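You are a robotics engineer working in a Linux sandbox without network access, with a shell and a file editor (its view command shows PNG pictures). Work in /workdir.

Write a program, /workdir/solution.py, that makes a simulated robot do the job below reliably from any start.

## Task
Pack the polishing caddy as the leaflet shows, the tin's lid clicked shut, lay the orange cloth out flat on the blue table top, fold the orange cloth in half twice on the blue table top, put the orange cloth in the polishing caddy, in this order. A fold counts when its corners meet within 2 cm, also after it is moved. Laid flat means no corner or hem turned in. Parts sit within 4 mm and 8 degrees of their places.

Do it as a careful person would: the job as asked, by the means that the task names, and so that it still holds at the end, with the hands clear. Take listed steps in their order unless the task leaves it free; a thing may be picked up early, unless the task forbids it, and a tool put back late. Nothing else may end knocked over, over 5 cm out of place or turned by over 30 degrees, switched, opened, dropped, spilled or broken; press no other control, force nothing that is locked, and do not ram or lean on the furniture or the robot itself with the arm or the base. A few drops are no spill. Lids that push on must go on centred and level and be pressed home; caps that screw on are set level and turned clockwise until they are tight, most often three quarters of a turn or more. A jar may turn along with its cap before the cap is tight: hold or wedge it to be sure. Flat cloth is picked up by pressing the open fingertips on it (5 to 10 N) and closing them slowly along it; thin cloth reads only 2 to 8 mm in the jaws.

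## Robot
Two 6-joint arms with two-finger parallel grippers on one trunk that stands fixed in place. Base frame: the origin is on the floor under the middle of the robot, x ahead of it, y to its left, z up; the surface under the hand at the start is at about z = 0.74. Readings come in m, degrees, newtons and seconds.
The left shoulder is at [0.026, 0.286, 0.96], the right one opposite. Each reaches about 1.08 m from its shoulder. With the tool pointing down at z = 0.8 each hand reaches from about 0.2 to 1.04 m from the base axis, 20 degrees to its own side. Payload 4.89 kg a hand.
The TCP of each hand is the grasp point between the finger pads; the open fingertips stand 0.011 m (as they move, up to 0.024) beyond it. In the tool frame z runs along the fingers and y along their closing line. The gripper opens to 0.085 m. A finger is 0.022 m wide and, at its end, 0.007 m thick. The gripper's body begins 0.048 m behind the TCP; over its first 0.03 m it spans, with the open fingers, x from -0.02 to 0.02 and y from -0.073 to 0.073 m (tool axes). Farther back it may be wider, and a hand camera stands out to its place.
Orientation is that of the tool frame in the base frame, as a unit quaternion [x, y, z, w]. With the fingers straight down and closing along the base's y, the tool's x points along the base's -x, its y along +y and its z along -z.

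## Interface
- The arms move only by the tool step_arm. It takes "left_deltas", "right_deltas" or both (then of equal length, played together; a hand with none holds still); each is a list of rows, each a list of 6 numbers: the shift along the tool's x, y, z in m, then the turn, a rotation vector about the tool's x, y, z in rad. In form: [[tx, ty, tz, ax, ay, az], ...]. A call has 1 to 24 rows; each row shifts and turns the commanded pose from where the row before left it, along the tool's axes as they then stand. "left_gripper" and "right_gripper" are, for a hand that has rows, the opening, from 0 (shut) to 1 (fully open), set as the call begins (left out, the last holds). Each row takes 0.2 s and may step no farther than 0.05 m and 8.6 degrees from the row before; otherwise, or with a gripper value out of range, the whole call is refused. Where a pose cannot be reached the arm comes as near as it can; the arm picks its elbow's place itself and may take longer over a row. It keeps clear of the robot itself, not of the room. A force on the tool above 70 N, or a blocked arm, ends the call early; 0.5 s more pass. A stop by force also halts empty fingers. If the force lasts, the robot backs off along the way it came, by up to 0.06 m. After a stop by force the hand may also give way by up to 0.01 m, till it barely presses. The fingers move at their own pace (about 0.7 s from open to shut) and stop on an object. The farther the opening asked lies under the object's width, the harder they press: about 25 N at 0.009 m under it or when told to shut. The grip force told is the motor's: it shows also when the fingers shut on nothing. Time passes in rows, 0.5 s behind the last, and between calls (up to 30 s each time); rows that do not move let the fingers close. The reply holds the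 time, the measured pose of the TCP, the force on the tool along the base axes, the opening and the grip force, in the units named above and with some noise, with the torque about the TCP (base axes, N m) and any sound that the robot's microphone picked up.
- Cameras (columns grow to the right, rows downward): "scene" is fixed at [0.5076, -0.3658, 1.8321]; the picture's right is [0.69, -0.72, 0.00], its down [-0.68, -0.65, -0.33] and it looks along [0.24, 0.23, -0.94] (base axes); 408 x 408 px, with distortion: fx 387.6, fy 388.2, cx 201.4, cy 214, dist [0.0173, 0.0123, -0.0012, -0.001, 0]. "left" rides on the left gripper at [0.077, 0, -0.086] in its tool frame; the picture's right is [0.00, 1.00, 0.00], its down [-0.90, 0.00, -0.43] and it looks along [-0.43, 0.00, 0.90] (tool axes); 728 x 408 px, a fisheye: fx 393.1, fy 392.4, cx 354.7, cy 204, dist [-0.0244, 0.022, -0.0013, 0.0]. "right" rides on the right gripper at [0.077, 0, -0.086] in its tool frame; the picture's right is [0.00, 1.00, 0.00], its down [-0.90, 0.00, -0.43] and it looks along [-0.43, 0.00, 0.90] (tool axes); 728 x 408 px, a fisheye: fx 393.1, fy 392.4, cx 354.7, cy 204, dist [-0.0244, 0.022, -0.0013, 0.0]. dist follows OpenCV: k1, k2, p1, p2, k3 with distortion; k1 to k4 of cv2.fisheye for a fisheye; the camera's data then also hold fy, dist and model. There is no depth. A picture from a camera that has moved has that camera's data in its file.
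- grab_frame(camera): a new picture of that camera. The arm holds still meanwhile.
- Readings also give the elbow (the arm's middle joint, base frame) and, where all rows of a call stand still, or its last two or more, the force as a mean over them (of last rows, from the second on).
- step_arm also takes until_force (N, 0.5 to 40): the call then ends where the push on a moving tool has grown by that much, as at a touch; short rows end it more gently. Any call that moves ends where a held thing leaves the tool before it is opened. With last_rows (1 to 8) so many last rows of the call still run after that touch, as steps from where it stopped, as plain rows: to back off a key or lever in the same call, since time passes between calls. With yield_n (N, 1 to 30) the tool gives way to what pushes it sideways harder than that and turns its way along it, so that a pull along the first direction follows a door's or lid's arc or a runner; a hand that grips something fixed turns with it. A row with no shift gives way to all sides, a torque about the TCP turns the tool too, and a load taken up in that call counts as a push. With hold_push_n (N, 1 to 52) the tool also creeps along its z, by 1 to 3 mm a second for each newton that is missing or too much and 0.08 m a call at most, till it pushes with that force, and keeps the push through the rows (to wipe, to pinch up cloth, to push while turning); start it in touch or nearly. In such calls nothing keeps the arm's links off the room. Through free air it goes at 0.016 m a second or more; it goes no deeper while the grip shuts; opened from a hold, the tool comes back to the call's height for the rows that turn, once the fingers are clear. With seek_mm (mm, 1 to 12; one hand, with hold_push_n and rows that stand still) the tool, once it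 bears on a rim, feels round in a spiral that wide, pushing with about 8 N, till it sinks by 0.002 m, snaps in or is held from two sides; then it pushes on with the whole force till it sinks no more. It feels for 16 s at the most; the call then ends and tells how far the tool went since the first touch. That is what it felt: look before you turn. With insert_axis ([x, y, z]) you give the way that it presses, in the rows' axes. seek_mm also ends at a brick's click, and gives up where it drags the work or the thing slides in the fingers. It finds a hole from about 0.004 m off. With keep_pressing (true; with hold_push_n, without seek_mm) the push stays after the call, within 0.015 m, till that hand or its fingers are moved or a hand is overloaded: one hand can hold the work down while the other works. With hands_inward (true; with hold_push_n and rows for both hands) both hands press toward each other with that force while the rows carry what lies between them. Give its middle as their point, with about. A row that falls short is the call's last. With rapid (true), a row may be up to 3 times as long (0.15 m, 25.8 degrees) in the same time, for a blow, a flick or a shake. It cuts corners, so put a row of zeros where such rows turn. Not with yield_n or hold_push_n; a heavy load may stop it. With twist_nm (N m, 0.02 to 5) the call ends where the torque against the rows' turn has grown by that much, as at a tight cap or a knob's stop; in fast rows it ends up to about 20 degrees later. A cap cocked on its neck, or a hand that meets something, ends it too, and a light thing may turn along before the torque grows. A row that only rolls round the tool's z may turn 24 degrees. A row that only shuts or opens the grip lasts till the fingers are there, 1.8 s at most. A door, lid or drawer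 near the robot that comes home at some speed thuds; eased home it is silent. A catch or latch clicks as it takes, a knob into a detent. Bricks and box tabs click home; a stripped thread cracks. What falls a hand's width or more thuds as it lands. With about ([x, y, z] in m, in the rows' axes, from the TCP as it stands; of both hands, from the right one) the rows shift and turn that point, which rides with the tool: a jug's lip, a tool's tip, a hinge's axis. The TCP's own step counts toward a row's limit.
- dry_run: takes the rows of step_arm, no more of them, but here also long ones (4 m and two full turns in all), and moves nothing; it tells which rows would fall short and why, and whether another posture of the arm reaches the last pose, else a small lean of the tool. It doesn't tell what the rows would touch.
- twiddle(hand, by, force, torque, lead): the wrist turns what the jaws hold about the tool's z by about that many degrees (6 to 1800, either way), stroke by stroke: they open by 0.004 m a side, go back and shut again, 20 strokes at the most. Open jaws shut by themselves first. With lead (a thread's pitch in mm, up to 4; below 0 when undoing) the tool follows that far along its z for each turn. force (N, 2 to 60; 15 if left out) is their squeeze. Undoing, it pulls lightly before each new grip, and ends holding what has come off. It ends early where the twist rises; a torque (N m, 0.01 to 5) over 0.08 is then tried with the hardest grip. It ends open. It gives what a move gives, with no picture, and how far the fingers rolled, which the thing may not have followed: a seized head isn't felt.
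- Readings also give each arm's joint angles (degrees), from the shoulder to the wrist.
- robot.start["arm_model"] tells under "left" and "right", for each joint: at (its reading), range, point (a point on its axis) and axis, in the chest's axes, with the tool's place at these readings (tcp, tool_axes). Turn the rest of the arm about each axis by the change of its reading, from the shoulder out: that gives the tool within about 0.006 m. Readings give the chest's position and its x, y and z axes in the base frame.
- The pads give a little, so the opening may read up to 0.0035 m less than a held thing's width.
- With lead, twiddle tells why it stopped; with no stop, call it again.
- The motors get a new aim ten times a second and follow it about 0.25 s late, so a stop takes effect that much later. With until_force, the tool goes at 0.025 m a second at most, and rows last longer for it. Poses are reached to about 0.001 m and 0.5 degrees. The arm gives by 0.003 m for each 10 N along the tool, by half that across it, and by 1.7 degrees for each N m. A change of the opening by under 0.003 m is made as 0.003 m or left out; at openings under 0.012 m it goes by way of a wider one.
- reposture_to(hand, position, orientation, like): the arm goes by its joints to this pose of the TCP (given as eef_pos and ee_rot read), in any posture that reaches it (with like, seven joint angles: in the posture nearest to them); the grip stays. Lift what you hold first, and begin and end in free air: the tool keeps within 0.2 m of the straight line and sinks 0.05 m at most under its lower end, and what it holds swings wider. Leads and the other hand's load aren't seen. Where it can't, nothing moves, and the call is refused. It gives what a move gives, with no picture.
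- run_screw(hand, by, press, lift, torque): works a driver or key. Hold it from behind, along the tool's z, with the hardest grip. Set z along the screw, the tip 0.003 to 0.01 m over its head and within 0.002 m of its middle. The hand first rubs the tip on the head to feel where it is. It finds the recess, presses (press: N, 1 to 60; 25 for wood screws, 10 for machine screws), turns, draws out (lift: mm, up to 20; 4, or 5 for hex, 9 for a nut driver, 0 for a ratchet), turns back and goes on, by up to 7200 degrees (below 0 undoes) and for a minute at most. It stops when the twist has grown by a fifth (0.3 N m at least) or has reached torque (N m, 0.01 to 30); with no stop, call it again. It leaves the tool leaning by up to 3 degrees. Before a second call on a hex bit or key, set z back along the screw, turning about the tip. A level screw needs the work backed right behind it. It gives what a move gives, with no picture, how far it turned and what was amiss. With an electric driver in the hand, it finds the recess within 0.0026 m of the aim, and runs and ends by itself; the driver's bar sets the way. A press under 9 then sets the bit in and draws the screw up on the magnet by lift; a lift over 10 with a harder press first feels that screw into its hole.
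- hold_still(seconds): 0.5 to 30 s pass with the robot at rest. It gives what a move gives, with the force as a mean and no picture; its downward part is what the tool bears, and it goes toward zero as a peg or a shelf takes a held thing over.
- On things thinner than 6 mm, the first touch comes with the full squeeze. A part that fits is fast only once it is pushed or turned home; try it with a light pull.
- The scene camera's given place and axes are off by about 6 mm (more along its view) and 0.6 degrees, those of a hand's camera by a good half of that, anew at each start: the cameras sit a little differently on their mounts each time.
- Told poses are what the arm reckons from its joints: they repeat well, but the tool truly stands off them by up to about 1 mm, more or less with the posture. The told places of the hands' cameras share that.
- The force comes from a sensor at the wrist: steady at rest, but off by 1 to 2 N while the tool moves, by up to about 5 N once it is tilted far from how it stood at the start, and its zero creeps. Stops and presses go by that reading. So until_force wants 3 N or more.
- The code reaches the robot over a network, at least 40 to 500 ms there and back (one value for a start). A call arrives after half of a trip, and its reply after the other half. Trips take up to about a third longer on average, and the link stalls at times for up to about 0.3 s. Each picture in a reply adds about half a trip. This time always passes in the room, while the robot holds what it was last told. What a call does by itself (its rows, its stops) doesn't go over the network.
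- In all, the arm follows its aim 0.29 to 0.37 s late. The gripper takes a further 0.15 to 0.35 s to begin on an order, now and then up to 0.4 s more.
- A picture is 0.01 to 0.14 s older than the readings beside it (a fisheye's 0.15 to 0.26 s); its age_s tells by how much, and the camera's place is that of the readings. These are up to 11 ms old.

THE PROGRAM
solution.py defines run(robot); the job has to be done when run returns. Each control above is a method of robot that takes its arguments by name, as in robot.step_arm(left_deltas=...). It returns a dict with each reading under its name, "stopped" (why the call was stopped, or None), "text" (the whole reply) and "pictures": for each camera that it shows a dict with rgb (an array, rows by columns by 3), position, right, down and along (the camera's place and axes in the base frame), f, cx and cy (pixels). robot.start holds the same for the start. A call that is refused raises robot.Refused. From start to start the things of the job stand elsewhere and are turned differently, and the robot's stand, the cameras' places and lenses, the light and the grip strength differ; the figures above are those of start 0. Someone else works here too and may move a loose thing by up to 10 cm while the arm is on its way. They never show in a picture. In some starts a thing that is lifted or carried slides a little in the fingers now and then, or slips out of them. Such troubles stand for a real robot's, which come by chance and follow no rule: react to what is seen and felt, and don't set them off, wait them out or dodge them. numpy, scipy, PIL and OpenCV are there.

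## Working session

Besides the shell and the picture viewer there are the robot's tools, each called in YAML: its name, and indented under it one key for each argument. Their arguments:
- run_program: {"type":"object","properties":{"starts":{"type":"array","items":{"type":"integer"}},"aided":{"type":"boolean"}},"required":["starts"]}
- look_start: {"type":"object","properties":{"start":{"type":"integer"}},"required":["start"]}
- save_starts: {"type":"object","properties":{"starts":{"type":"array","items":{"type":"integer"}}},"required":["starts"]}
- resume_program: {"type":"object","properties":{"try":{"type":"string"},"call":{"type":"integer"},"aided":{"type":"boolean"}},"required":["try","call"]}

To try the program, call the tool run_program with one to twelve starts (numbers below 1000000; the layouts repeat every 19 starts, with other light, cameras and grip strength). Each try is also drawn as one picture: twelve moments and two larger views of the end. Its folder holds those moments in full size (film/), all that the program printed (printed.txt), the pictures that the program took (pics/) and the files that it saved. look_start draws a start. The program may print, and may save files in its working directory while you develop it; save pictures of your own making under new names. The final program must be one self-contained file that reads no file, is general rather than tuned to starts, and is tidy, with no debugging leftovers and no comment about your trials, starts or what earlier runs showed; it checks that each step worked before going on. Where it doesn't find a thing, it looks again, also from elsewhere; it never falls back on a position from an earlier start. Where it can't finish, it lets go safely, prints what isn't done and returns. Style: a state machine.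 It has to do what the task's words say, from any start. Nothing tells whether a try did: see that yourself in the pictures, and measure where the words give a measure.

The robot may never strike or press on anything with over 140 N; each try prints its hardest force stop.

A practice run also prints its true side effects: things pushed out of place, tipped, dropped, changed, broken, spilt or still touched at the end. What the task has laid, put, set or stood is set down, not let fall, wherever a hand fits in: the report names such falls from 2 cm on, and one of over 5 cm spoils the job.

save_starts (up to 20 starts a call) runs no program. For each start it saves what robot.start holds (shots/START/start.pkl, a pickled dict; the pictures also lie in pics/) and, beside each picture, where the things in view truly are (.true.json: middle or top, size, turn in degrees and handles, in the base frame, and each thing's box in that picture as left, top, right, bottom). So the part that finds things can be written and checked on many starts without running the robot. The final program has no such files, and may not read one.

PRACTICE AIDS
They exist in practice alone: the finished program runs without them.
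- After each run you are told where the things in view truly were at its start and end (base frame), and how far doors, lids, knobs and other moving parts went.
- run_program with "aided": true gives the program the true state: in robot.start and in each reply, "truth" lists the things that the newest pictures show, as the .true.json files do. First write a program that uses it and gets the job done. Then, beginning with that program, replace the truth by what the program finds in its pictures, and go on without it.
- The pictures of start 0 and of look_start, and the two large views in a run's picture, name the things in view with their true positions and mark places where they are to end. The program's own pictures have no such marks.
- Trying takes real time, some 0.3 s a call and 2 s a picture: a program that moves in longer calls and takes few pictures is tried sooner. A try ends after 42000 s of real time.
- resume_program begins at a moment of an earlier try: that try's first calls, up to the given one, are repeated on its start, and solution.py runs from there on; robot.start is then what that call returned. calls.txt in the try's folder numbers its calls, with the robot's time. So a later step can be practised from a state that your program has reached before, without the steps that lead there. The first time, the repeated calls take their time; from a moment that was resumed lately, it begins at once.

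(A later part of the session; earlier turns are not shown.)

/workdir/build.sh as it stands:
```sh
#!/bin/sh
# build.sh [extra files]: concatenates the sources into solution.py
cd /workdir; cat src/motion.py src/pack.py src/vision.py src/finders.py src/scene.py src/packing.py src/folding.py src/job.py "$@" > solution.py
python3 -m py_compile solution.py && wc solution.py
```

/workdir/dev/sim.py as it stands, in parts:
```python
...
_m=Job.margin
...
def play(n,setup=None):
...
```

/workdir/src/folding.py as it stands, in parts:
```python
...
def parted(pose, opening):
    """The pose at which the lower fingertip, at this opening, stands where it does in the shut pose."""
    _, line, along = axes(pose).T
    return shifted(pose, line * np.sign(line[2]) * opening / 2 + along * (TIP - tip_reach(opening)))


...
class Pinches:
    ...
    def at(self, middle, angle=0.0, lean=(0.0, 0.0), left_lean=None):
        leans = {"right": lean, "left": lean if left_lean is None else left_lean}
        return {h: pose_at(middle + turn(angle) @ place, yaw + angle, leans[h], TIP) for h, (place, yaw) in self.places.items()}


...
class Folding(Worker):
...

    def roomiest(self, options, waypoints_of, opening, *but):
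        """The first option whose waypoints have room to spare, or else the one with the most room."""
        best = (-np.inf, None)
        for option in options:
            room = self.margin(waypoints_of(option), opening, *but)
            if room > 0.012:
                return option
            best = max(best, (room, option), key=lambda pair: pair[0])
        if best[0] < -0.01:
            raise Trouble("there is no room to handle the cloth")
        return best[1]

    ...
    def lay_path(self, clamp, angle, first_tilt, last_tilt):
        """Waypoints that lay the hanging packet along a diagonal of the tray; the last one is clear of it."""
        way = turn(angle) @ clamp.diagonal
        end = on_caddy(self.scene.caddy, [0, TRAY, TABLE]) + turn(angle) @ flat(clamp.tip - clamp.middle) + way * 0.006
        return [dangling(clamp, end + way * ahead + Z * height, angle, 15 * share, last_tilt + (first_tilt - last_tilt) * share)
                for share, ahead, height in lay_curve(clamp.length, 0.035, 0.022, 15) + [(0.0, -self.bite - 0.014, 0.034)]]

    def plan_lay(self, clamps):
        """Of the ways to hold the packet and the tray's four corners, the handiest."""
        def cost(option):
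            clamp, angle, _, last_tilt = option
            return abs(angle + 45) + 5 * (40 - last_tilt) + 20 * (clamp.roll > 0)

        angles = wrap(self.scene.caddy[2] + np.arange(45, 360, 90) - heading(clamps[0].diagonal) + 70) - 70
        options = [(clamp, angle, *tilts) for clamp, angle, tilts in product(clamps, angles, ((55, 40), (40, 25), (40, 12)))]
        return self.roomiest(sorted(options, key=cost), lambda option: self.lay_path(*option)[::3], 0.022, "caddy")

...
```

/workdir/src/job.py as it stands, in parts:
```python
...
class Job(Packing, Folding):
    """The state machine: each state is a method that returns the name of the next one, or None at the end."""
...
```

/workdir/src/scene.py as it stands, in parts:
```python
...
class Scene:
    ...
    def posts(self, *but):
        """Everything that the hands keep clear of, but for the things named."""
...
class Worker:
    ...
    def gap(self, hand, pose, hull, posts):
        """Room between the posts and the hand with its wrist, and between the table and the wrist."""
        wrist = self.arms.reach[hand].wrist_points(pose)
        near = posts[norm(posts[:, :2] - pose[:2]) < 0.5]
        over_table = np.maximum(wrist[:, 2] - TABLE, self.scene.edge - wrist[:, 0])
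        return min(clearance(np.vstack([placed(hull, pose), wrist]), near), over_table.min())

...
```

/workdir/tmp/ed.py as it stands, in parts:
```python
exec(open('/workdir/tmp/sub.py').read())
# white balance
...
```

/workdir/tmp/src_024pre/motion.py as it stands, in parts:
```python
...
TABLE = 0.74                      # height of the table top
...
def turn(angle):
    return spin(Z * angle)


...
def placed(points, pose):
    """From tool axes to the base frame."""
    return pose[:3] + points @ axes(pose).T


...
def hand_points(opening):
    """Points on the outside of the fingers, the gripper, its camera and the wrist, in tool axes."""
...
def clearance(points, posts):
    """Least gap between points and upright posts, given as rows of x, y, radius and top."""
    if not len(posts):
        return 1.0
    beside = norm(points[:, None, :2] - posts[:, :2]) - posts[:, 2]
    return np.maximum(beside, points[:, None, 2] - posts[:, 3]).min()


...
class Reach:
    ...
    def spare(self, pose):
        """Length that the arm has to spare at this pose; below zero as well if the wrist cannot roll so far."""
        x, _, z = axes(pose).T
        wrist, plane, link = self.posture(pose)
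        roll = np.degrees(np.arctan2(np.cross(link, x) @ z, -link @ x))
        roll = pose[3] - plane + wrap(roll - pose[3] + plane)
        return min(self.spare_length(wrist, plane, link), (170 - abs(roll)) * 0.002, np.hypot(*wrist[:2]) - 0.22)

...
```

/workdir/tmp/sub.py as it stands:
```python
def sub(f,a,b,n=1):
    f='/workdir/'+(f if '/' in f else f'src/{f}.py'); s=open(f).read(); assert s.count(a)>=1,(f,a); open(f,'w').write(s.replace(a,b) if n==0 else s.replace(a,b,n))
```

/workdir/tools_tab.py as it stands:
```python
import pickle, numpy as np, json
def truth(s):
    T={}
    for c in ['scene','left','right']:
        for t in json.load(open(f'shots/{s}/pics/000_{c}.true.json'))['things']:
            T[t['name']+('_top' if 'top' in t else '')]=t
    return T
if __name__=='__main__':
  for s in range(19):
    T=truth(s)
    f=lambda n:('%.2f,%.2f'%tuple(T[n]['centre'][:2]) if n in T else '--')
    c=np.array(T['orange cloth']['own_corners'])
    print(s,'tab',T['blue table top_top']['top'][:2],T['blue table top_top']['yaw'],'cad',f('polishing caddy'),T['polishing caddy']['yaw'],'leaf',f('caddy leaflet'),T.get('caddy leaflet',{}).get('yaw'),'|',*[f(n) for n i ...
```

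```bash
cd /workdir; cat > tmp/t8.py <<'EOF'
import sys; sys.argv=['x']
exec(open('/workdir/dev/sim.py').read().split("if __name__")[0])
def margin(J,ws,opening,*but):
    r=_m(J,ws,opening,*but)
    if W.state=='take_packet' and len(ws)>3 and len(W.seen)<3:
        W.seen.append(1); hull,posts=hand_points(opening),J.scene.posts('cloth',*but)
        print([ (round(J.arms.reach['right'].spare(w['right'])*1000),round(J.gap('right',w['right'],hull,posts)*1000)) for w in ws])
        p=parted(ws[-1]['right'],0.022); P=placed(hull,p); k=min(range(len(P)),key=lambda i:clearance(P[i:i+1],posts)); print('   parted',round(clearance(P,posts)*1000),hull[k],np.round((P[k]-at(J.scene.caddy,TABLE))@turn(J.scene.caddy[2]),3))
    return r
Job.margin=margin
for n in (1,2,8,13,16): play(n,lambda W:setattr(W,'seen',[]))
EOF
python3 tmp/t8.py | cut -c1-150
```

```text
[(210, 59), (208, 111), (207, 90), (205, 58), (202, 39), (176, 7)]
   parted 8 [0.011      0.011      0.02447088] [-0.06   0.072  0.048]
[(110, 59), (112, 111), (113, 93), (115, 58), (115, 39), (119, 7)]
   parted 8 [-0.011      -0.011       0.02447088] [-0.06   0.072  0.048]
[(67, 52), (134, 57), (183, 82), (220, 111), (237, 112), (229, 144)]
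   parted 145 [-0.06  -0.025 -0.13 ] [-0.017 -0.209  0.143]
1 edge 0.46 t 426 pics 45 (np.float64(0.017), 'fetch', 'right') [] fetchR0 fetchR10 fetchR0 fetchL0 set_do fetchR0 fetchL0 set_do fetchR0 fetch inspec
[(235, 84), (309, 127), (285, 90), (236, 58), (208, 39), (165, 7)]
   parted 8 [0.011      0.011      0.02447088] [-0.06   0.072  0.048]
[(22, 84), (11, 131), (2, 93), (-5, 58), (-8, 39), (-15, 7)]
   parted 8 [-0.011      -0.011       0.02447088] [-0.06   0.072  0.048]
[(123, 155), (108, 86), (96, 41), (88, 11), (84, -5), (75, -8)]
   parted -6 [ 0.    -0.035 -0.04 ] [0.084 0.099 0.068]
2 edge 0.31 t 407 pics 42 (np.float64(0.016), 'fetch', 'right') [] fetchR0 fetchR0 fetchR20 insert(2.5s) fetchR10 fetchL0 set_do fetchR0 fetch inspec 
[(179, 171), (175, 127), (172, 90), (170, 58), (170, 39), (166, 7)]
   parted 8 [0.011      0.011      0.02447088] [-0.06   0.072  0.048]
[(141, 188), (145, 131), (148, 93), (150, 58), (150, 39), (154, 7)]
   parted 8 [-0.011      -0.011       0.02447088] [-0.06   0.072  0.048]
[(-12, 93), (68, 74), (128, 105), (172, 130), (202, 144), (233, 172)]
   parted 164 [-0.011       0.019       0.02447088] [-0.086 -0.086  0.053]
8 edge 0.51 t 380 pics 39 (np.float64(0.007), 'carry_packet', 'right') [] fetchR0 fetchR30 fetchR20 fetchR0 insert(1.1s) fetchR0 insert(1.8s) fetch in
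[(174, 171), (169, 127), (165, 90), (162, 58), (161, 39), (156, 7)]
   parted 8 [0.011      0.011      0.02447088] [-0.06   0.072  0.048]
[(44, 93), (127, 74), (190, 105), (236, 130), (268, 144), (268, 172)]
   parted 164 [-0.011       0.019       0.02447088] [-0.086 -0.086  0.053]
13 edge 0.46 t 403 pics 42 (np.float64(0.013), 'fetch', 'right') [] fetchR0 fetchR20 fetchR0 insert(1.1s) fetchR10 insert(1.6s) fetchL0 set_do fetchR0
[(157, 171), (232, 127), (233, 90), (234, 58), (235, 39), (234, 7)]
   parted 8 [0.011      0.011      0.02447088] [-0.06   0.072  0.048]
[(90, 188), (88, 131), (87, 93), (86, 58), (85, 39), (86, 7)]
   parted 8 [-0.011      -0.011       0.02447088] [-0.06   0.072  0.048]
[(-44, 93), (8, 74), (45, 105), (73, 130), (94, 144), (110, 172)]
   parted 164 [-0.011       0.019       0.02447088] [-0.086 -0.086  0.053]
16 edge 0.46 t 441 pics 45 (np.float64(0.013), 'fetch', 'right') [] fetchR20 fetchR0 fetchL0 set_do fetchR0 fetchL10 set_do fetchR0 fetchR20 insert(1.
```

```bash
cd /workdir; python3 - <<'EOF'
exec(open('/workdir/tmp/sub.py').read())
sub('folding','opening, *but):\n        """The first option','opening, *but, enough=0.012):\n        """The first option')
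sub('folding','if room > 0.012:','if room > enough:')
sub('folding','''self.lay_path(*option)[::3], 0.022, "caddy")''','''self.lay_path(*option)[::3], 0.022, "caddy", enough=0.006)''')
EOF
python3 dev/sim.py 0 1 2 7 8 11 13 16 2>&1 | sed 's/fetch.*swing_//; s/take_p.*carry_//' | cut -c1-300; ./build.sh dev/hook.py
```

```text
0 edge 0.51 t 414 pics 42 (np.float64(0.016), ' 4 -8 -81 -8 -14 -2 -74 -52 -63 -2 -213 20 40  -81 -8 -63 -2 -213 20 -81 -8 -63 -2 -213 20 lay_pa[90,-182,40]
1 edge 0.46 t 427 pics 45 (np.float64(0.017), ' 7 36  7 7 lay_pa[-90,-70,40]
2 edge 0.31 t 406 pics 42 (np.float64(0.016), ' 7 4 26  7 7 lay_pa[-90,-26,40]
7 edge 0.51 t 439 pics 45 (np.float64(0.011), 'lay_packet', 'right') []  -8 -8 -69 -94 -2 -33 -2 -7 -78 -143 -78 6 -222 6 -23 -78 4 -78 -72 -227 -15 10 40  -8 -94 -2 -7 -78 -222 6 4 -78 -227 10 -8 -94 -2 -7 -78 -222 6 4 -78 -227 10 lay_pa[90,-162,12]
8 edge 0.51 t 378 pics 39 (np.float64(0.017), ' 7 40  7 7 lay_pa[-90,-74,40]
11 edge 0.51 t 489 pics 51 (np.float64(0.015), ' -8 -8 -70 -106 -2 -21 -2 22 40  -8 -106 -2 22 -8 -106 -2 22 lay_pa[90,-156,40]
13 edge 0.46 t 405 pics 42 (np.float64(0.013), ' 7 34  7 7 lay_pa[-90,-84,40]
16 edge 0.46 t 436 pics 45 (np.float64(0.013), ' 7 34  7 7 lay_pa[-90,-54,40]
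 1801 11159 91658 solution.py
```

run_program:
  starts: [42,43,44,45,46,49,50,51,52,53,55,56]
  aided: true

```text
start 42: the program ran to its end; ended at 610 s after 469 calls; force stops 0; side effects: none; picture: runs/028_start42/film.png
truly, at the start (base frame, m): polishing caddy middle [0.63, -0.284, 0.755], turned 142.0 degrees; wax tin middle [0.527, 0.323, 0.757], turned -117.0 degrees; polish bottle middle [0.567, 0.542, 0.788], turned -83.0 degrees; tire shine bottle middle [0.745, 0.13, 0.783], turned -78.0 degrees; glass cleaner bottle middle [0.505, 0.425, 0.778], turned -67.0 degrees; wax tin lid middle [0.742, 0.356, 0.746], turned -139.0 degrees; orange cloth middle [0.488, 0.151, 0.743], its own corners [[0.342, 0.252, 0.741], [0.392, -0.051, 0.747], [0.462, 0.242, 0.742], [0.647, 0.297, 0.741]], 64% lying open; blue table top top [0.71, 0.08, 0.74], turned -90.0 degrees; polishing caddy top [0.651, -0.257, 0.744], turned 142.0 degrees; caddy leaflet middle [0.961, -0.083, 0.873], turned -83.0 degrees
truly, at the end (base frame, m): polishing caddy middle [0.63, -0.284, 0.755], turned 142.0 degrees; wax tin middle [0.621, -0.408, 0.761], turned -101.0 degrees; polish bottle middle [0.574, -0.374, 0.792], turned -129.0 degrees; tire shine bottle middle [0.558, -0.333, 0.783], turned -83.0 degrees; glass cleaner bottle middle [0.505, 0.425, 0.778], turned -67.0 degrees; wax tin lid middle [0.621, -0.408, 0.775], turned -123.0 degrees; orange cloth middle [0.488, 0.151, 0.743], its own corners [[0.342, 0.252, 0.741], [0.392, -0.051, 0.747], [0.462, 0.242, 0.742], [0.647, 0.297, 0.741]], 64% lying open; blue table top top [0.71, 0.08, 0.74], turned -90.0 degrees; polishing caddy top [0.651, -0.257, 0.744], turned 142.0 degrees
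check_seat failed: the tire shine bottle is not in its place
fetch failed: no way to take the tire shine bottle
fetch failed: no way to take the tire shine bottle
fetch failed: no way to take the tire shine bottle
fetch failed: no way to take the tire shine bottle
fetch failed: no way to take the tire shine bottle
fetch failed: no way to take the tire shine bottle
fetch failed: no way to take the tire shine bottle
fetch failed: no way to take the tire shine bottle
fetch failed: no way to take the tire shine bottle
fetch failed: no way to take the tire shine bottle
Not done: the tire shine bottle is not in its place; the glass cleaner bottle is not in its place; the cloth is not laid flat; the cloth is not folded twice; the cloth does not lie folded in the caddy.

start 43: the program ran to its end; ended at 847 s after 426 calls; force stops 0; side effects: none; picture: runs/028_start43/film.png
truly, at the start (base frame, m): polishing caddy middle [0.564, -0.453, 0.755], turned 170.0 degrees; wax tin middle [0.753, 0.336, 0.757], turned 64.0 degrees; polish bottle middle [0.592, 0.206, 0.788], turned -119.0 degrees; tire shine bottle middle [0.58, 0.375, 0.783], turned 3.0 degrees; glass cleaner bottle middle [0.614, 0.323, 0.778], turned -44.0 degrees; wax tin lid middle [0.416, 0.161, 0.746], turned -5.0 degrees; orange cloth middle [0.522, -0.012, 0.743], its own corners [[0.38, 0.095, 0.741], [0.417, -0.21, 0.747], [0.5, 0.08, 0.742], [0.686, 0.126, 0.741]], 64% lying open; blue table top top [0.76, -0.07, 0.74], turned -90.0 degrees; polishing caddy top [0.57, -0.419, 0.744], turned 170.0 degrees; caddy leaflet middle [0.857, -0.388, 0.873], turned -82.0 degrees
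truly, at the end (base frame, m): polishing caddy middle [0.564, -0.453, 0.755], turned 170.0 degrees; wax tin middle [0.614, -0.569, 0.761], turned 93.0 degrees; polish bottle middle [0.554, -0.558, 0.792], turned -118.0 degrees; tire shine bottle middle [0.505, -0.548, 0.787], turned -105.0 degrees; glass cleaner bottle middle [0.462, -0.541, 0.782], turned -88.0 degrees; wax tin lid middle [0.614, -0.569, 0.775], turned 6.0 degrees; orange cloth middle [0.573, -0.416, 0.757], its own corners [[0.504, -0.344, 0.746], [0.502, -0.345, 0.745], [0.527, -0.332, 0.747], [0.528, -0.339, 0.745]], 23% lying open; blue table top top [0.76, -0.07, 0.74], turned -90.0 degrees; polishing caddy top [0.57, -0.419, 0.744], turned 170.0 degrees; caddy leaflet middle [0.857, -0.388, 0.873], turned -82.0 degrees
fetch failed: the tire shine bottle is not in the hand
fetch failed: the tire shine bottle is not in the hand
fetch failed: the tire shine bottle is not in the hand
Not done: the cloth does not lie folded in the caddy.

start 44: the program ran to its end; ended at 550 s after 280 calls; force stops 0; side effects: none; picture: runs/028_start44/film.png
truly, at the start (base frame, m): polishing caddy middle [0.648, -0.296, 0.755], turned 157.0 degrees; wax tin middle [0.66, 0.492, 0.757], turned -57.0 degrees; polish bottle middle [0.444, 0.236, 0.788], turned -131.0 degrees; tire shine bottle middle [0.419, 0.472, 0.783], turned -104.0 degrees; glass cleaner bottle middle [0.453, 0.312, 0.778], turned -75.0 degrees; wax tin lid middle [0.592, 0.376, 0.746], turned -62.0 degrees; orange cloth middle [0.532, 0.081, 0.743], its own corners [[0.387, 0.182, 0.741], [0.436, -0.122, 0.747], [0.506, 0.172, 0.742], [0.691, 0.225, 0.741]], 64% lying open; blue table top top [0.71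, 0.03, 0.74], turned -90.0 degrees; polishing caddy top [0.661, -0.265, 0.744], turned 157.0 degrees; caddy leaflet middle [0.951, -0.158, 0.873], turned -83.0 degrees
truly, at the end (base frame, m): polishing caddy middle [0.648, -0.297, 0.755], turned 157.0 degrees; wax tin middle [0.674, -0.42, 0.761], turned -30.0 degrees; polish bottle middle [0.617, -0.397, 0.792], turned -160.0 degrees; tire shine bottle middle [0.569, -0.378, 0.787], turned -134.0 degrees; glass cleaner bottle middle [0.529, -0.36, 0.782], turned -120.0 degrees; wax tin lid middle [0.674, -0.42, 0.775], turned -43.0 degrees; orange cloth middle [0.667, -0.26, 0.751], its own corners [[0.603, -0.186, 0.75], [0.603, -0.182, 0.748], [0.612, -0.169, 0.747], [0.614, -0.169, 0.745]], 26% lying open; blue table top top [0.71, 0.03, 0.74], turned -90.0 degrees; polishing caddy top [0.661, -0.265, 0.744], turned 157.0 degrees
The job is done.

start 45: the program ran to its end; ended at 570 s after 365 calls; force stops 0; side effects: none; picture: runs/028_start45/film.png
truly, at the start (base frame, m): polishing caddy middle [0.816, -0.272, 0.755], turned 93.0 degrees; wax tin middle [0.689, 0.354, 0.757], turned 40.0 degrees; polish bottle middle [0.654, 0.226, 0.788], turned -63.0 degrees; tire shine bottle middle [0.58, 0.271, 0.783], turned -178.0 degrees; glass cleaner bottle middle [0.825, 0.342, 0.778], turned 75.0 degrees; wax tin lid middle [1.017, 0.191, 0.746], turned 154.0 degrees; orange cloth middle [0.732, 0.031, 0.743], its own corners [[0.586, 0.132, 0.741], [0.636, -0.171, 0.747], [0.706, 0.122, 0.742], [0.891, 0.176, 0.741]], 64% lying open; blue table top top [0.91, -0.02, 0.74], turned -90.0 degrees; polishing caddy top [0.85, -0.27, 0.744], turned 93.0 degrees
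truly, at the end (base frame, m): polishing caddy middle [0.817, -0.273, 0.755], turned 93.0 degrees; wax tin middle [0.718, -0.349, 0.761], turned 28.0 degrees; polish bottle middle [0.713, -0.289, 0.792], turned -123.0 degrees; tire shine bottle middle [0.712, -0.239, 0.787], turned 62.0 degrees; glass cleaner bottle middle [0.707, -0.194, 0.782], turned 136.0 degrees; wax tin lid middle [0.718, -0.349, 0.775], turned 154.0 degrees; orange cloth middle [0.848, -0.266, 0.754], its own corners [[0.914, -0.194, 0.749], [0.906, -0.185, 0.747], [0.915, -0.187, 0.747], [0.91, -0.192, 0.745]], 23% lying open; blue table top top [0.91, -0.02, 0.74], turned -90.0 degrees; polishing caddy top [0.851, -0.271, 0.744], turned 93.0 degrees
The job is done.

start 46: the program ran to its end; ended at 485 s after 443 calls; force stops 0; side effects: none; picture: runs/028_start46/film.png
truly, at the start (base frame, m): polishing caddy middle [0.796, -0.262, 0.755], turned 1.0 degrees; wax tin middle [0.662, 0.201, 0.757], turned 36.0 degrees; polish bottle middle [0.769, 0.218, 0.788], turned -45.0 degrees; tire shine bottle middle [0.548, 0.161, 0.783], turned -10.0 degrees; glass cleaner bottle middle [0.553, 0.285, 0.778], turned -72.0 degrees; wax tin lid middle [0.601, 0.42, 0.746], turned -1.0 degrees; orange cloth middle [0.732, 0.031, 0.743], its own corners [[0.586, 0.132, 0.741], [0.636, -0.171, 0.747], [0.706, 0.122, 0.742], [0.891, 0.176, 0.741]], 64% lying open; blue table top top [0.91, -0.02, 0.74], turned -90.0 degrees; polishing caddy top [0.797, -0.296, 0.744], turned 1.0 degrees
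truly, at the end (base frame, m): polishing caddy middle [0.796, -0.262, 0.755], turned 1.0 degrees; wax tin middle [0.726, -0.159, 0.761], turned 96.0 degrees; polish bottle middle [0.769, 0.218, 0.788], turned -45.0 degrees; tire shine bottle middle [0.548, 0.161, 0.783], turned -10.0 degrees; glass cleaner bottle middle [0.553, 0.285, 0.778], turned -72.0 degrees; wax tin lid middle [0.605, 0.333, 0.746], turned 2.0 degrees; orange cloth middle [0.732, 0.031, 0.743], its own corners [[0.586, 0.132, 0.741], [0.636, -0.171, 0.747], [0.706, 0.122, 0.742], [0.891, 0.176, 0.741]], 64% lying open; blue table top top [0.91, -0.02, 0.74], turned -90.0 degrees; polishing caddy top [0.797, -0.296, 0.744], turned 1.0 degrees
fetch failed: the wax tin lid is not in the hand
check_seat failed: the wax tin lid is not in its place
check_seat failed: the wax tin lid is not in its place
press_lid failed: the lid did not click
check_seat failed: the wax tin lid is not in its place
check_seat failed: the wax tin lid is not in its place
check_seat failed: the wax tin lid is not in its place
check_seat failed: the wax tin lid is not in its place
check_seat failed: the wax tin lid is not in its place
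check_seat failed: the wax tin lid is not in its place
check_seat failed: the wax tin lid is not in its place
Not done: the wax tin lid is not in its place; the polish bottle is not in its place; the tire shine bottle is not in its place; the glass cleaner bottle is not in its place; the cloth is not laid flat; the cloth is not folded twice; the cloth does not lie folded in the caddy.

start 49: the program ran to its end; ended at 598 s after 365 calls; force stops 0; side effects: none; picture: runs/028_start49/film.png
truly, at the start (base frame, m): polishing caddy middle [0.805, -0.267, 0.755], turned 99.0 degrees; wax tin middle [0.939, 0.28, 0.757], turned -146.0 degrees; polish bottle middle [0.794, 0.336, 0.788], turned 120.0 degrees; tire shine bottle middle [0.783, 0.419, 0.783], turned 79.0 degrees; glass cleaner bottle middle [0.586, 0.299, 0.778], turned 29.0 degrees; wax tin lid middle [0.95, 0.423, 0.746], turned -61.0 degrees; orange cloth middle [0.732, 0.131, 0.743], its own corners [[0.586, 0.232, 0.741], [0.636, -0.071, 0.747], [0.706, 0.222, 0.742], [0.891, 0.276, 0.741]], 64% lying open; blue table top top [0.91, 0.08, 0.74], turned -90.0 degrees; polishing caddy top [0.839, -0.262, 0.744], turned 99.0 degrees
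truly, at the end (base frame, m): polishing caddy middle [0.806, -0.267, 0.755], turned 100.0 degrees; wax tin middle [0.715, -0.352, 0.761], turned -161.0 degrees; polish bottle middle [0.704, -0.295, 0.792], turned 15.0 degrees; tire shine bottle middle [0.696, -0.245, 0.787], turned 3.0 degrees; glass cleaner bottle middle [0.688, -0.199, 0.782], turned -64.0 degrees; wax tin lid middle [0.715, -0.352, 0.775], turned -77.0 degrees; orange cloth middle [0.841, -0.262, 0.754], its own corners [[0.873, -0.189, 0.75], [0.909, -0.185, 0.747], [0.905, -0.172, 0.745], [0.893, -0.187, 0.745]], 25% lying open; blue table top top [0.91, 0.08, 0.74], turned -90.0 degrees; polishing caddy top [0.839, -0.262, 0.744], turned 100.0 degrees
spread failed: the fingers did not get the cloth
The job is done.

start 50: the program ran to its end; ended at 650 s after 346 calls; force stops 0; side effects: none; picture: runs/028_start50/film.png
truly, at the start (base frame, m): polishing caddy middle [0.69, -0.299, 0.755], turned -76.0 degrees; wax tin middle [0.715, 0.409, 0.757], turned 61.0 degrees; polish bottle middle [0.701, 0.301, 0.788], turned 92.0 degrees; tire shine bottle middle [0.624, 0.32, 0.783], turned 17.0 degrees; glass cleaner bottle middle [0.58, 0.41, 0.778], turned -56.0 degrees; wax tin lid middle [0.528, 0.316, 0.746], turned 9.0 degrees; orange cloth middle [0.632, 0.081, 0.743], its own corners [[0.487, 0.182, 0.741], [0.536, -0.122, 0.747], [0.606, 0.172, 0.742], [0.791, 0.225, 0.741]], 64% lying open; blue table top top [0.81, 0.03, 0.74], turned -90.0 degrees; polishing caddy top [0.657, -0.307, 0.744], turned -76.0 degrees; caddy leaflet middle [0.98, -0.133, 0.873], turned -89.0 degrees
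truly, at the end (base frame, m): polishing caddy middle [0.691, -0.298, 0.755], turned -76.0 degrees; wax tin middle [0.777, -0.205, 0.761], turned 30.0 degrees; polish bottle middle [0.79, -0.263, 0.792], turned 48.0 degrees; tire shine bottle middle [0.803, -0.313, 0.787], turned 62.0 degrees; glass cleaner bottle middle [0.814, -0.357, 0.782], turned 155.0 degrees; wax tin lid middle [0.777, -0.205, 0.775], turned 9.0 degrees; orange cloth middle [0.645, -0.302, 0.751], its own corners [[0.562, -0.251, 0.749], [0.558, -0.252, 0.746], [0.57, -0.238, 0.745], [0.575, -0.244, 0.745]], 26% lying open; blue table top top [0.81, 0.03, 0.74], turned -90.0 degrees; polishing caddy top [0.658, -0.307, 0.744], turned -76.0 degrees
The job is done.

start 51: the program ran to its end; ended at 609 s after 313 calls; force stops 0; side effects: none; picture: runs/028_start51/film.png
truly, at the start (base frame, m): polishing caddy middle [0.763, -0.334, 0.755], turned -9.0 degrees; wax tin middle [0.588, 0.237, 0.757], turned 126.0 degrees; polish bottle middle [0.523, 0.318, 0.788], turned -29.0 degrees; tire shine bottle middle [0.583, 0.319, 0.783], turned 179.0 degrees; glass cleaner bottle middle [0.834, 0.385, 0.778], turned -22.0 degrees; wax tin lid middle [0.768, 0.252, 0.746], turned 103.0 degrees; orange cloth middle [0.683, 0.058, 0.743], its own corners [[0.535, 0.156, 0.741], [0.591, -0.146, 0.747], [0.655, 0.148, 0.742], [0.838, 0.206, 0.741]], 64% lying open; blue table top top [0.86, -0.02, 0.74], turned -90.0 degrees; polishing caddy top [0.757, -0.368, 0.744], turned -9.0 degrees
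truly, at the end (base frame, m): polishing caddy middle [0.763, -0.334, 0.755], turned -9.0 degrees; wax tin middle [0.712, -0.218, 0.761], turned 108.0 degrees; polish bottle middle [0.77, -0.228, 0.792], turned -32.0 degrees; tire shine bottle middle [0.82, -0.236, 0.787], turned 153.0 degrees; glass cleaner bottle middle [0.865, -0.244, 0.782], turned -56.0 degrees; wax tin lid middle [0.712, -0.218, 0.775], turned 118.0 degrees; orange cloth middle [0.746, -0.361, 0.752], its own corners [[0.691, -0.276, 0.75], [0.691, -0.273, 0.749], [0.7, -0.267, 0.746], [0.708, -0.27, 0.745]], 26% lying open; blue table top top [0.86, -0.02, 0.74], turned -90.0 degrees; polishing caddy top [0.757, -0.368, 0.744], turned -9.0 degrees
fold_once failed: an arm could not reach a pose
The job is done.

start 52: the program ran to its end; ended at 531 s after 331 calls; force stops 0; side effects: none; picture: runs/028_start52/film.png
truly, at the start (base frame, m): polishing caddy middle [0.635, -0.522, 0.755], turned -17.0 degrees; wax tin middle [0.928, 0.146, 0.757], turned -17.0 degrees; polish bottle middle [0.833, 0.165, 0.788], turned -128.0 degrees; tire shine bottle middle [0.808, 0.301, 0.783], turned 19.0 degrees; glass cleaner bottle middle [0.501, 0.132, 0.778], turned -75.0 degrees; wax tin lid middle [0.624, 0.15, 0.746], turned 179.0 degrees; orange cloth middle [0.637, -0.061, 0.743], its own corners [[0.5, 0.052, 0.741], [0.525, -0.255, 0.747], [0.619, 0.031, 0.742], [0.807, 0.071, 0.741]], 63% lying open; blue table top top [0.86, -0.12, 0.74], turned -90.0 degrees; polishing caddy top [0.625, -0.554, 0.744], turned -17.0 degrees
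truly, at the end (base frame, m): polishing caddy middle [0.635, -0.522, 0.755], turned -17.0 degrees; wax tin middle [0.597, -0.402, 0.761], turned 16.0 degrees; polish bottle middle [0.655, -0.418, 0.792], turned -144.0 degrees; tire shine bottle middle [0.703, -0.433, 0.787], turned -26.0 degrees; glass cleaner bottle middle [0.747, -0.445, 0.782], turned -104.0 degrees; wax tin lid middle [0.597, -0.402, 0.775], turned -165.0 degrees; orange cloth middle [0.618, -0.553, 0.751], its own corners [[0.577, -0.461, 0.75], [0.578, -0.459, 0.748], [0.584, -0.454, 0.747], [0.588, -0.457, 0.745]], 26% lying open; blue table top top [0.86, -0.12, 0.74], turned -90.0 degrees; polishing caddy top [0.625, -0.554, 0.744], turned -17.0 degrees
fold_once failed: an arm could not reach a pose
The job is done.

start 53: the program ran to its end; ended at 587 s after 368 calls; force stops 0; side effects: none; picture: runs/028_start53/film.png
truly, at the start (base frame, m): polishing caddy middle [0.714, -0.299, 0.755], turned -33.0 degrees; wax tin middle [0.68, 0.371, 0.757], turned -176.0 degrees; polish bottle middle [0.56, 0.315, 0.788], turned 171.0 degrees; tire shine bottle middle [0.588, 0.258, 0.783], turned -162.0 degrees; glass cleaner bottle middle [0.602, 0.377, 0.778], turned 162.0 degrees; wax tin lid middle [0.748, 0.492, 0.746], turned 10.0 degrees; orange cloth middle [0.682, 0.105, 0.743], its own corners [[0.541, 0.211, 0.741], [0.579, -0.094, 0.747], [0.66, 0.196, 0.742], [0.846, 0.244, 0.741]], 64% lying open; blue table top top [0.81, 0.03, 0.74], turned -90.0 degrees; polishing caddy top [0.695, -0.328, 0.744], turned -33.0 degrees; caddy leaflet middle [1.043, -0.162, 0.873], turned -92.0 degrees
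truly, at the end (base frame, m): polishing caddy middle [0.712, -0.299, 0.755], turned -34.0 degrees; wax tin middle [0.714, -0.173, 0.761], turned -145.0 degrees; polish bottle middle [0.764, -0.206, 0.792], turned 80.0 degrees; tire shine bottle middle [0.805, -0.234, 0.787], turned 154.0 degrees; glass cleaner bottle middle [0.833, -0.262, 0.784], turned 113.0 degrees; wax tin lid middle [0.714, -0.173, 0.775], turned 25.0 degrees; orange cloth middle [0.692, -0.335, 0.753], its own corners [[0.597, -0.348, 0.75], [0.598, -0.348, 0.748], [0.589, -0.351, 0.747], [0.596, -0.352, 0.745]], 26% lying open; blue table top top [0.81, 0.03, 0.74], turned -90.0 degrees; polishing caddy top [0.693, -0.327, 0.744], turned -34.0 degrees
The job is done.

start 55: the program ran to its end; ended at 560 s after 339 calls; force stops 0; side effects: none; picture: runs/028_start55/film.png
truly, at the start (base frame, m): polishing caddy middle [0.699, -0.493, 0.755], turned 166.0 degrees; wax tin middle [0.484, 0.134, 0.757], turned -130.0 degrees; polish bottle middle [0.674, 0.17, 0.788], turned 68.0 degrees; tire shine bottle middle [0.613, 0.215, 0.783], turned -73.0 degrees; glass cleaner bottle middle [0.533, 0.36, 0.778], turned -32.0 degrees; wax tin lid middle [0.886, 0.215, 0.746], turned 127.0 degrees; orange cloth middle [0.671, -0.03, 0.743], its own corners [[0.524, 0.069, 0.741], [0.578, -0.233, 0.747], [0.644, 0.06, 0.742], [0.827, 0.118, 0.741]], 64% lying open; blue table top top [0.81, -0.07, 0.74], turned -90.0 degrees; polishing caddy top [0.707, -0.46, 0.744], turned 166.0 degrees
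truly, at the end (base frame, m): polishing caddy middle [0.7, -0.493, 0.755], turned 166.0 degrees; wax tin middle [0.744, -0.61, 0.761], turned -70.0 degrees; polish bottle middle [0.686, -0.599, 0.792], turned 68.0 degrees; tire shine bottle middle [0.636, -0.586, 0.787], turned -102.0 degrees; glass cleaner bottle middle [0.592, -0.576, 0.782], turned -62.0 degrees; wax tin lid middle [0.744, -0.61, 0.775], turned 157.0 degrees; orange cloth middle [0.706, -0.464, 0.749], its own corners [[0.661, -0.374, 0.75], [0.658, -0.375, 0.748], [0.647, -0.367, 0.746], [0.649, -0.366, 0.745]], 29% lying open; blue table top top [0.81, -0.07, 0.74], turned -90.0 degrees; polishing caddy top [0.708, -0.46, 0.744], turned 166.0 degrees
press_lid failed: the lid did not click
fold_once failed: an arm could not reach a pose
The job is done.

start 56: the program ran to its end; ended at 632 s after 368 calls; force stops 0; side effects: none; picture: runs/028_start56/film.png
truly, at the start (base frame, m): polishing caddy middle [0.67, -0.4, 0.755], turned -25.0 degrees; wax tin middle [0.701, 0.393, 0.757], turned -87.0 degrees; polish bottle middle [0.714, 0.212, 0.788], turned 151.0 degrees; tire shine bottle middle [0.928, 0.167, 0.783], turned 119.0 degrees; glass cleaner bottle middle [0.861, 0.141, 0.778], turned 24.0 degrees; wax tin lid middle [0.64, 0.299, 0.746], turned -39.0 degrees; orange cloth middle [0.632, -0.019, 0.743], its own corners [[0.487, 0.082, 0.741], [0.536, -0.221, 0.747], [0.606, 0.072, 0.742], [0.791, 0.126, 0.741]], 64% lying open; blue table top top [0.81, -0.07, 0.74], turned -90.0 degrees; polishing caddy top [0.656, -0.431, 0.744], turned -25.0 degrees
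truly, at the end (base frame, m): polishing caddy middle [0.666, -0.4, 0.755], turned -26.0 degrees; wax tin middle [0.65, -0.275, 0.761], turned -71.0 degrees; polish bottle middle [0.702, -0.303, 0.792], turned 135.0 degrees; tire shine bottle middle [0.748, -0.322, 0.787], turned 102.0 degrees; glass cleaner bottle middle [0.789, -0.343, 0.782], turned 122.0 degrees; wax tin lid middle [0.65, -0.275, 0.775], turned 5.0 degrees; orange cloth middle [0.645, -0.435, 0.748], its own corners [[0.547, -0.463, 0.75], [0.545, -0.466, 0.748], [0.539, -0.465, 0.747], [0.539, -0.462, 0.745]], 28% lying open; blue table top top [0.81, -0.07, 0.74], turned -90.0 degrees; polishing caddy top [0.651, -0.431, 0.744], turned -26.0 degrees
fetch failed: the wax tin is not in the hand
fetch failed: no way to take the tire shine bottle
The job is done.
```

```bash
cd /workdir; python3 an6.py 028; for s in 42 43 44 45 46 49 50 51 52 53 55 56; do echo "--- $s"; grep -h "TROUBLE\|left the tool\|thud\|hook_lid\|\. sink" runs/028_start$s/log.txt | cut -c1-170 | sed 's/^ *//' | uniq | head -14 | tr '\n' '|'; echo; done
```

```text
43 inspec/1 maxerr 7 | spread/1 maxerr 5 | f1/1 B-A -1,3 C-D 2,-8 | pull/1 errN 8,-4 4,-6 errF 4,-8 2,3 over 20 | fold_a/1 [23] 23,3 23,1 2,-8 | swing_/1 [23] 0,-22 -2,-22 -8,0 seen-D -1,-21 | swing_/1 [22] -1,-22 -2,-22 -7,0 seen-D -3,-20 | check_/3 [28] -24,-5 -26,-6 -1,7
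44 inspec/1 maxerr 9 | spread/1 maxerr 4 | f1/1 B-A -1,1 C-D 1,-7 | pull/1 errN 9,-1 1,3 errF 1,4 0,4 over 22 | fold_a/1 [16] 7,7 6,3 0,-8 | swing_/1 [15] 6,-7 3,-6 -7,1 seen-D -6,3 | check_/1 [20] -11,-17 -11,-13 -2,0
45 inspec/1 maxerr 8 | spread/1 maxerr 6 | f1/1 B-A 3,-2 C-D 5,-7 | pull/1 errN 6,-2 -2,5 errF 1,2 1,4 over 20 | fold_a/1 [23] -4,0 4,1 5,-7 | swing_/1 [10] -2,0 -2,-8 -8,-4 seen-D -7,-4 | check_/1 [12] 4,-2 -4,7 5,5
49 inspec/1 maxerr 10 | spread/0 maxerr 14 | inspec/1 maxerr 8 | spread/1 maxerr 4 | f1/1 B-A 18,-38 C-D 21,-8 | pull/1 errN 5,0 -3,7 errF -5,0 3,8 over 24 | fold_a/1 [32] 16,20 7,-10 20,-12 | swing_/1 [31] 14,-19 -13,-6 -15,-18 seen-D -16,-16 | check_/1 [36] -20,-2 16,2 12,15
50 inspec/1 maxerr 11 | spread/1 maxerr 3 | f1/1 B-A 0,-2 C-D 1,-7 | pull/1 errN 6,0 1,6 errF 0,0 1,6 over 21 | fold_a/1 [11] 8,2 10,-1 1,-7 | swing_/1 [11] 0,-7 -3,-10 -7,1 seen-D -2,-8 | check_/1 [18] -13,-7 -17,-8 -5,6
51 inspec/1 maxerr 6 | spread/1 maxerr 4 | f1/0 B-A 1,-1 C-D 2,-8 | inspec/1 maxerr 4 | pull/1 errN 7,0 -1,6 errF -1,2 2,6 over 21 | fold_a/1 [10] 9,-2 8,-5 2,-9 | swing_/1 [10] -4,-7 -6,-6 -8,0 seen-D -5,-3 | check_/1 [18] -17,-6 -17,-3 -8,3
52 inspec/1 maxerr 9 | spread/1 maxerr 6 | f1/0 B-A -1,-1 C-D 3,-7 | inspec/1 maxerr 4 | pull/1 errN 5,-2 -2,4 errF -2,0 0,6 over 20 | fold_a/1 [9] 8,-1 6,-4 3,-8 | swing_/1 [8] -3,-7 -5,-5 -8,-1 seen-D -9,0 | check_/1 [12] -11,-4 -10,-2 -4,3
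53 inspec/1 maxerr 8 | spread/1 maxerr 4 | f1/1 B-A 0,1 C-D 2,-7 | pull/1 errN 7,-2 -1,4 errF 0,1 0,4 over 21 | fold_a/1 [9] -5,-1 -8,-3 1,-7 | swing_/1 [9] -1,6 -2,8 -7,0 seen-D -6,2 | check_/2 [9] 1,4 2,4 -7,1
55 inspec/1 maxerr 8 | spread/1 maxerr 4 | f1/0 B-A 1,1 C-D 3,-9 | inspec/1 maxerr 4 | pull/1 errN 3,-2 -1,5 errF -2,1 1,6 over 19 | fold_a/1 [11] -6,-1 -4,0 2,-8 | swing_/1 [11] -1,6 0,4 -8,-2 seen-D -7,-1 | check_/1 [16] 12,-8 9,-9 -2,-1
56 inspec/1 maxerr 8 | spread/1 maxerr 4 | f1/1 B-A -2,0 C-D 1,-7 | pull/1 errN 2,-1 -4,1 errF -2,0 1,5 over 17 | fold_a/1 [9] 0,1 0,-3 0,-8 | swing_/1 [9] 1,0 -3,0 -8,0 seen-D -7,1 | check_/1 [9] 8,-1 6,-4 0,-3
--- 42
. sink 0.1|#77 t120.4 hook_lid 4 {} r [0.6154, -0.4116, 0.8068] F[0.3, 0.4, -0.5] w0.0544|#78 t123.8 hook_lid 13 {} r [0.6213, -0.4074, 0.8004] F[1.6, -2.0, 6.1] w0.0544|#79 t125.2 hook_lid 4 {'until_force': 5} r [0.6198, -0.4078, 0.7939] F[0.5, -0.5, 0.3] w0.0544 stopped in row 4 (right hand): the force on the tool changed by as much as |. hook_lid 2.2|. sink -0.4|. sink 8.0|. sink 3.1|!! TROUBLE Trouble('the tire shine bottle is not in its place')|!! TROUBLE Trouble('no way to take the tire shine bottle')|
--- 43
. sink -0.9|#77 t146.5 hook_lid 4 {} r [0.6127, -0.5709, 0.8057] F[-0.3, 0.5, 0.0] w0.0553|#78 t151.0 hook_lid 13 {} r [0.6147, -0.5648, 0.796] F[-0.4, 0.0, 0.3] w0.0553|#79 t152.9 hook_lid 4 {'until_force': 5} r [0.6142, -0.5662, 0.7906] F[-0.2, 0.7, 0.9] w0.0553 stopped in row 4 (right hand): the force on the tool changed by as much as |. hook_lid 1.2|. sink -3.7|!! TROUBLE Trouble('the tire shine bottle is not in the hand')|. sink 17.9|. sink 18.0|. sink 17.7|. sink 3.1|. sink 0.2|
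--- 44
. sink 0.9|#77 t136.6 hook_lid 3 {} r [0.6705, -0.4265, 0.8085] F[-1.0, -1.5, 1.2] w0.0543|#78 t140.1 hook_lid 13 {} r [0.674, -0.4201, 0.7993] F[-1.2, -0.8, 0.2] w0.0543|#79 t142.0 hook_lid 4 {'until_force': 5} r [0.6734, -0.4206, 0.7943] F[-0.5, -0.9, 0.3] w0.0543 stopped in row 4 (right hand): the force on the tool changed by as much as|. hook_lid 1.1|. sink -0.5|. sink 11.9|. sink 11.3|. sink -2.5|. sink -0.0|
--- 45
. sink -0.7|#78 t113.4 hook_lid 4 {} r [0.7105, -0.3497, 0.8028] F[0.0, -0.1, 0.4] w0.0552|#79 t116.8 hook_lid 13 {} r [0.7169, -0.3474, 0.7936] F[-0.1, 0.1, -0.2] w0.0552|#80 t118.0 hook_lid 4 {'until_force': 5} r [0.7169, -0.3476, 0.7909] F[0.3, 0.2, 1.2] w0.0552 stopped in row 3 (right hand): the force on the tool changed by as much as w|. hook_lid 2.4|. sink 0.1|. sink 15.7|. sink 24.9|. sink 24.4|. sink 24.1|. sink 24.5|. sink 24.7|. sink 10.9|. sink -0.7|
--- 46
. sink 0.9|!! TROUBLE Trouble('the wax tin lid is not in the hand')|!! TROUBLE Trouble('the wax tin lid is not in its place')|!! TROUBLE Trouble('the lid did not click')|!! TROUBLE Trouble('the wax tin lid is not in its place')|
--- 49
. sink 0.8|#96 t143.0 hook_lid 4 {} r [0.7103, -0.3527, 0.805] F[0.0, 0.7, 0.5] w0.0555|#97 t146.3 hook_lid 13 {} r [0.7167, -0.3508, 0.7949] F[-0.9, -0.4, 0.3] w0.0555|#98 t147.7 hook_lid 4 {'until_force': 5} r [0.7164, -0.3511, 0.7915] F[0.2, -0.1, 0.9] w0.0555 stopped in row 3 (right hand): the force on the tool changed by as much as |. hook_lid 1.8|. sink -0.2|. sink -0.3|. sink 0.6|#219 t337.2 pinch 2 {} l [0.876, 0.2656, 0.7903] F[0.1, -0.2, -0.1] w0.0 r [0.6063, 0.2204, 0.7907] F[-0.1, 0.3, 0.2] w0.0024 stopped in row 2 (left hand): the held thing|!! TROUBLE Trouble('the fingers did not get the cloth')|
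--- 50
. sink 14.7|. sink -0.9|#83 t142.9 hook_lid 4 {} r [0.773, -0.2053, 0.8066] F[0.2, 0.6, -0.3] w0.0547|#84 t146.5 hook_lid 13 {} r [0.7793, -0.2054, 0.797] F[0.7, -0.3, 0.2] w0.0547|#85 t148.1 hook_lid 4 {'until_force': 5} r [0.7794, -0.2054, 0.7917] F[0.0, 0.3, 2.1] w0.0547 stopped in row 4 (right hand): the force on the tool changed by as much as w|. hook_lid 1.6|. sink -0.4|. sink 0.2|. sink 20.7|. sink 20.8|. sink 20.9|. sink 20.4|. sink 21.0|. sink 21.5|
--- 51
. sink 0.6|#58 t100.6 hook_lid 3 {} r [0.7073, -0.2297, 0.8087] F[-1.1, 1.0, -0.9] w0.0557|#59 t104.3 hook_lid 13 {} r [0.7095, -0.2229, 0.7996] F[-1.9, -0.1, -1.0] w0.0557|#60 t106.0 hook_lid 4 {'until_force': 5} r [0.7099, -0.2229, 0.7945] F[-1.5, 1.1, 0.4] w0.0557 stopped in row 4 (right hand): the force on the tool changed by as much as |. hook_lid 1.8|. sink -0.5|. sink 9.8|. sink 8.4|. sink 14.2|. sink -0.9|. sink 2.0|!! TROUBLE Trouble('an arm could not reach a pose')|
--- 52
. sink -0.2|#76 t112.2 hook_lid 4 {} r [0.5933, -0.4076, 0.8051] F[0.2, 0.3, -0.3] w0.0552|#77 t115.5 hook_lid 13 {} r [0.5958, -0.4021, 0.7952] F[0.4, -0.7, 0.3] w0.0552|#78 t117.0 hook_lid 4 {'until_force': 5} r [0.5961, -0.4021, 0.7909] F[0.1, -0.4, 1.1] w0.0552 stopped in row 4 (right hand): the force on the tool changed by as much as |. hook_lid 0.8|. sink -0.0|. sink 4.6|. sink 4.9|. sink -8.7|. sink 7.7|. sink 0.1|!! TROUBLE Trouble('an arm could not reach a pose')|
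--- 53
. sink -0.7|#95 t139.3 hook_lid 4 {} r [0.7115, -0.175, 0.8071] F[0.3, 0.3, -0.5] w0.0552|#96 t142.7 hook_lid 13 {} r [0.716, -0.171, 0.7979] F[-0.5, -0.8, -0.1] w0.0552|#97 t144.1 hook_lid 4 {'until_force': 5} r [0.7156, -0.1711, 0.7934] F[0.1, 0.1, 1.2] w0.0552 stopped in row 4 (right hand): the force on the tool changed by as much as w|. hook_lid 2.3|. sink 3.1|. sink 0.3|. sink 16.7|. sink 16.3|. sink 16.5|. sink 15.6|. sink 16.2|. sink 16.8|. sink 16.0|
--- 55
. sink 0.3|!! TROUBLE Trouble('the lid did not click')|#124 t184.6 hook_lid 4 {} r [0.7407, -0.6154, 0.8036] F[0.3, 1.4, -0.1] w0.0552|#125 t187.9 hook_lid 13 {} r [0.7448, -0.6101, 0.7947] F[-0.8, -0.3, -0.2] w0.0552|#126 t189.4 hook_lid 4 {'until_force': 5} r [0.7448, -0.6101, 0.7899] F[0.0, 0.2, 0.3] w0.0552 stopped in row 4 (right hand): the force on the tool changed by as much as |. hook_lid 1.8|. sink 0.3|. sink -0.2|. sink -0.5|!! TROUBLE Trouble('an arm could not reach a pose')|
--- 56
!! TROUBLE Trouble('the wax tin is not in the hand')|. sink -0.1|#116 t169.9 hook_lid 3 {} r [0.6464, -0.2801, 0.8076] F[-0.1, 0.1, 0.8] w0.0553|#117 t173.4 hook_lid 13 {} r [0.6498, -0.2747, 0.7983] F[0.0, -0.1, 0.4] w0.0553|#118 t174.9 hook_lid 4 {'until_force': 5} r [0.6499, -0.2751, 0.7943] F[-0.2, -0.5, 1.3] w0.0553 stopped in row 4 (right hand): the force on the tool changed by as much a|. hook_lid 1.9|. sink 1.6|!! TROUBLE Trouble('no way to take the tire shine bottle')|. sink -0.2|. sink 0.8|
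```

```bash
cd /workdir; cat an6.py; grep -n "^== " runs/028_start42/log.txt | head -40 | tr '\n' ' '
```

```text
import sys,re,ast,glob,numpy as np
run=sys.argv[1]; S=sys.argv[2:] or sorted((re.search(r'start(\d+)',f)[1] for f in glob.glob(f'runs/{run}_start*')),key=int)
for s in S:
    L=open(f'runs/{run}_start{s}/log.txt').read().split('\n'); st=None; out=[]; pics=0
    for l in L:
        if l.startswith('=='): st=l.split()[1]; pics=0
        if ' pic ' in l: pics+=1
        if l.startswith('   seen'): seen=np.array(ast.literal_eval(l[8:l.index(' area')])); edge=float(l.split('edge ')[1].split()[0])*1000
        if l.startswith('   err'): err=np.array(ast.literal_eval(l[7:]))
        if l.startswith('   CLOTH') and st not in('survey','recover'):
            C=np.array(ast.literal_eval(l[13:l.index(' open')])); gap=l.split()[-1]; f=lambda v:','.join('%d'%round(x) for x in v)
            if st in('inspect_cloth','spread'): out.append(f'{st[:6]}/{pics} maxerr {abs(err).max():.0f}')
            if st=='fold_once': out.append(f'f1/{pics} B-A {f((C[1]-C[0])[:2])} C-D {f((C[2]-C[3])[:2])}')
            if st=='pull_strip':
                o=np.argsort(seen[:,0]); n=o[:2][np.argsort(seen[o[:2],1])]; fa=o[2:][np.argsort(seen[o[2:],1])]
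                out.append(f'pull/{pics} errN {f(err[n[0]])} {f(err[n[1]])} errF {f(err[fa[0]])} {f(err[fa[1]])} over {edge-C[:2,0].mean():.0f}')
            if st in('fold_again','swing_packet','check_all'):
                k=np.argmin(np.linalg.norm(seen-C[3,:2],axis=1))
                out.append(f'{st[:6]}/{pics} [{gap}] '+' '.join(f((c-C[3])[:2]) for c in C[:3])+(f' seen-D {f(seen[k]-C[3,:2])}' if st=='swing_packet' else ''))
    if out: print(s,' | '.join(out))
1:== survey  call 0 33:== fetch  call 25 49:== insert wax tin call 35 63:== check_seat wax tin call 42 70:== fetch  call 44 87:== set_down wax tin lid call 55 99:== fetch  call 62 116:== insert wax tin lid call 73 130:== check_seat wax tin lid call 81 137:== press_lid  call 83 147:== check_seat wax tin lid call 89 154:== fetch  call 91 171:== set_down polish bottle call 102 183:== fetch  call 109 200:== insert polish bottle call 120 215:== check_seat polish bottle call 128 222:== fetch  call 130 238:== insert tire shine bottle call 140 263:== check_seat tire shine bottle call 155 279:== recover  call 164 290:== survey  call 169 320:== fetch  call 194 325:== recover  call 194 336:== survey  call 199 366:== fetch  call 224 371:== recover  call 224 382:== survey  call 229 412:== fetch  call 254 417:== recover  call 254 428:== survey  call 259 458:== fetch  call 284 463:== recover  call 284 474:== survey  call 289 504:== fetch  call 314 509:== recover  call 314 520:== survey  call 319 550:== fetch  call 344 555:== recover  call 344 566:== survey  call 349 596:== fetch  call 374 
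```

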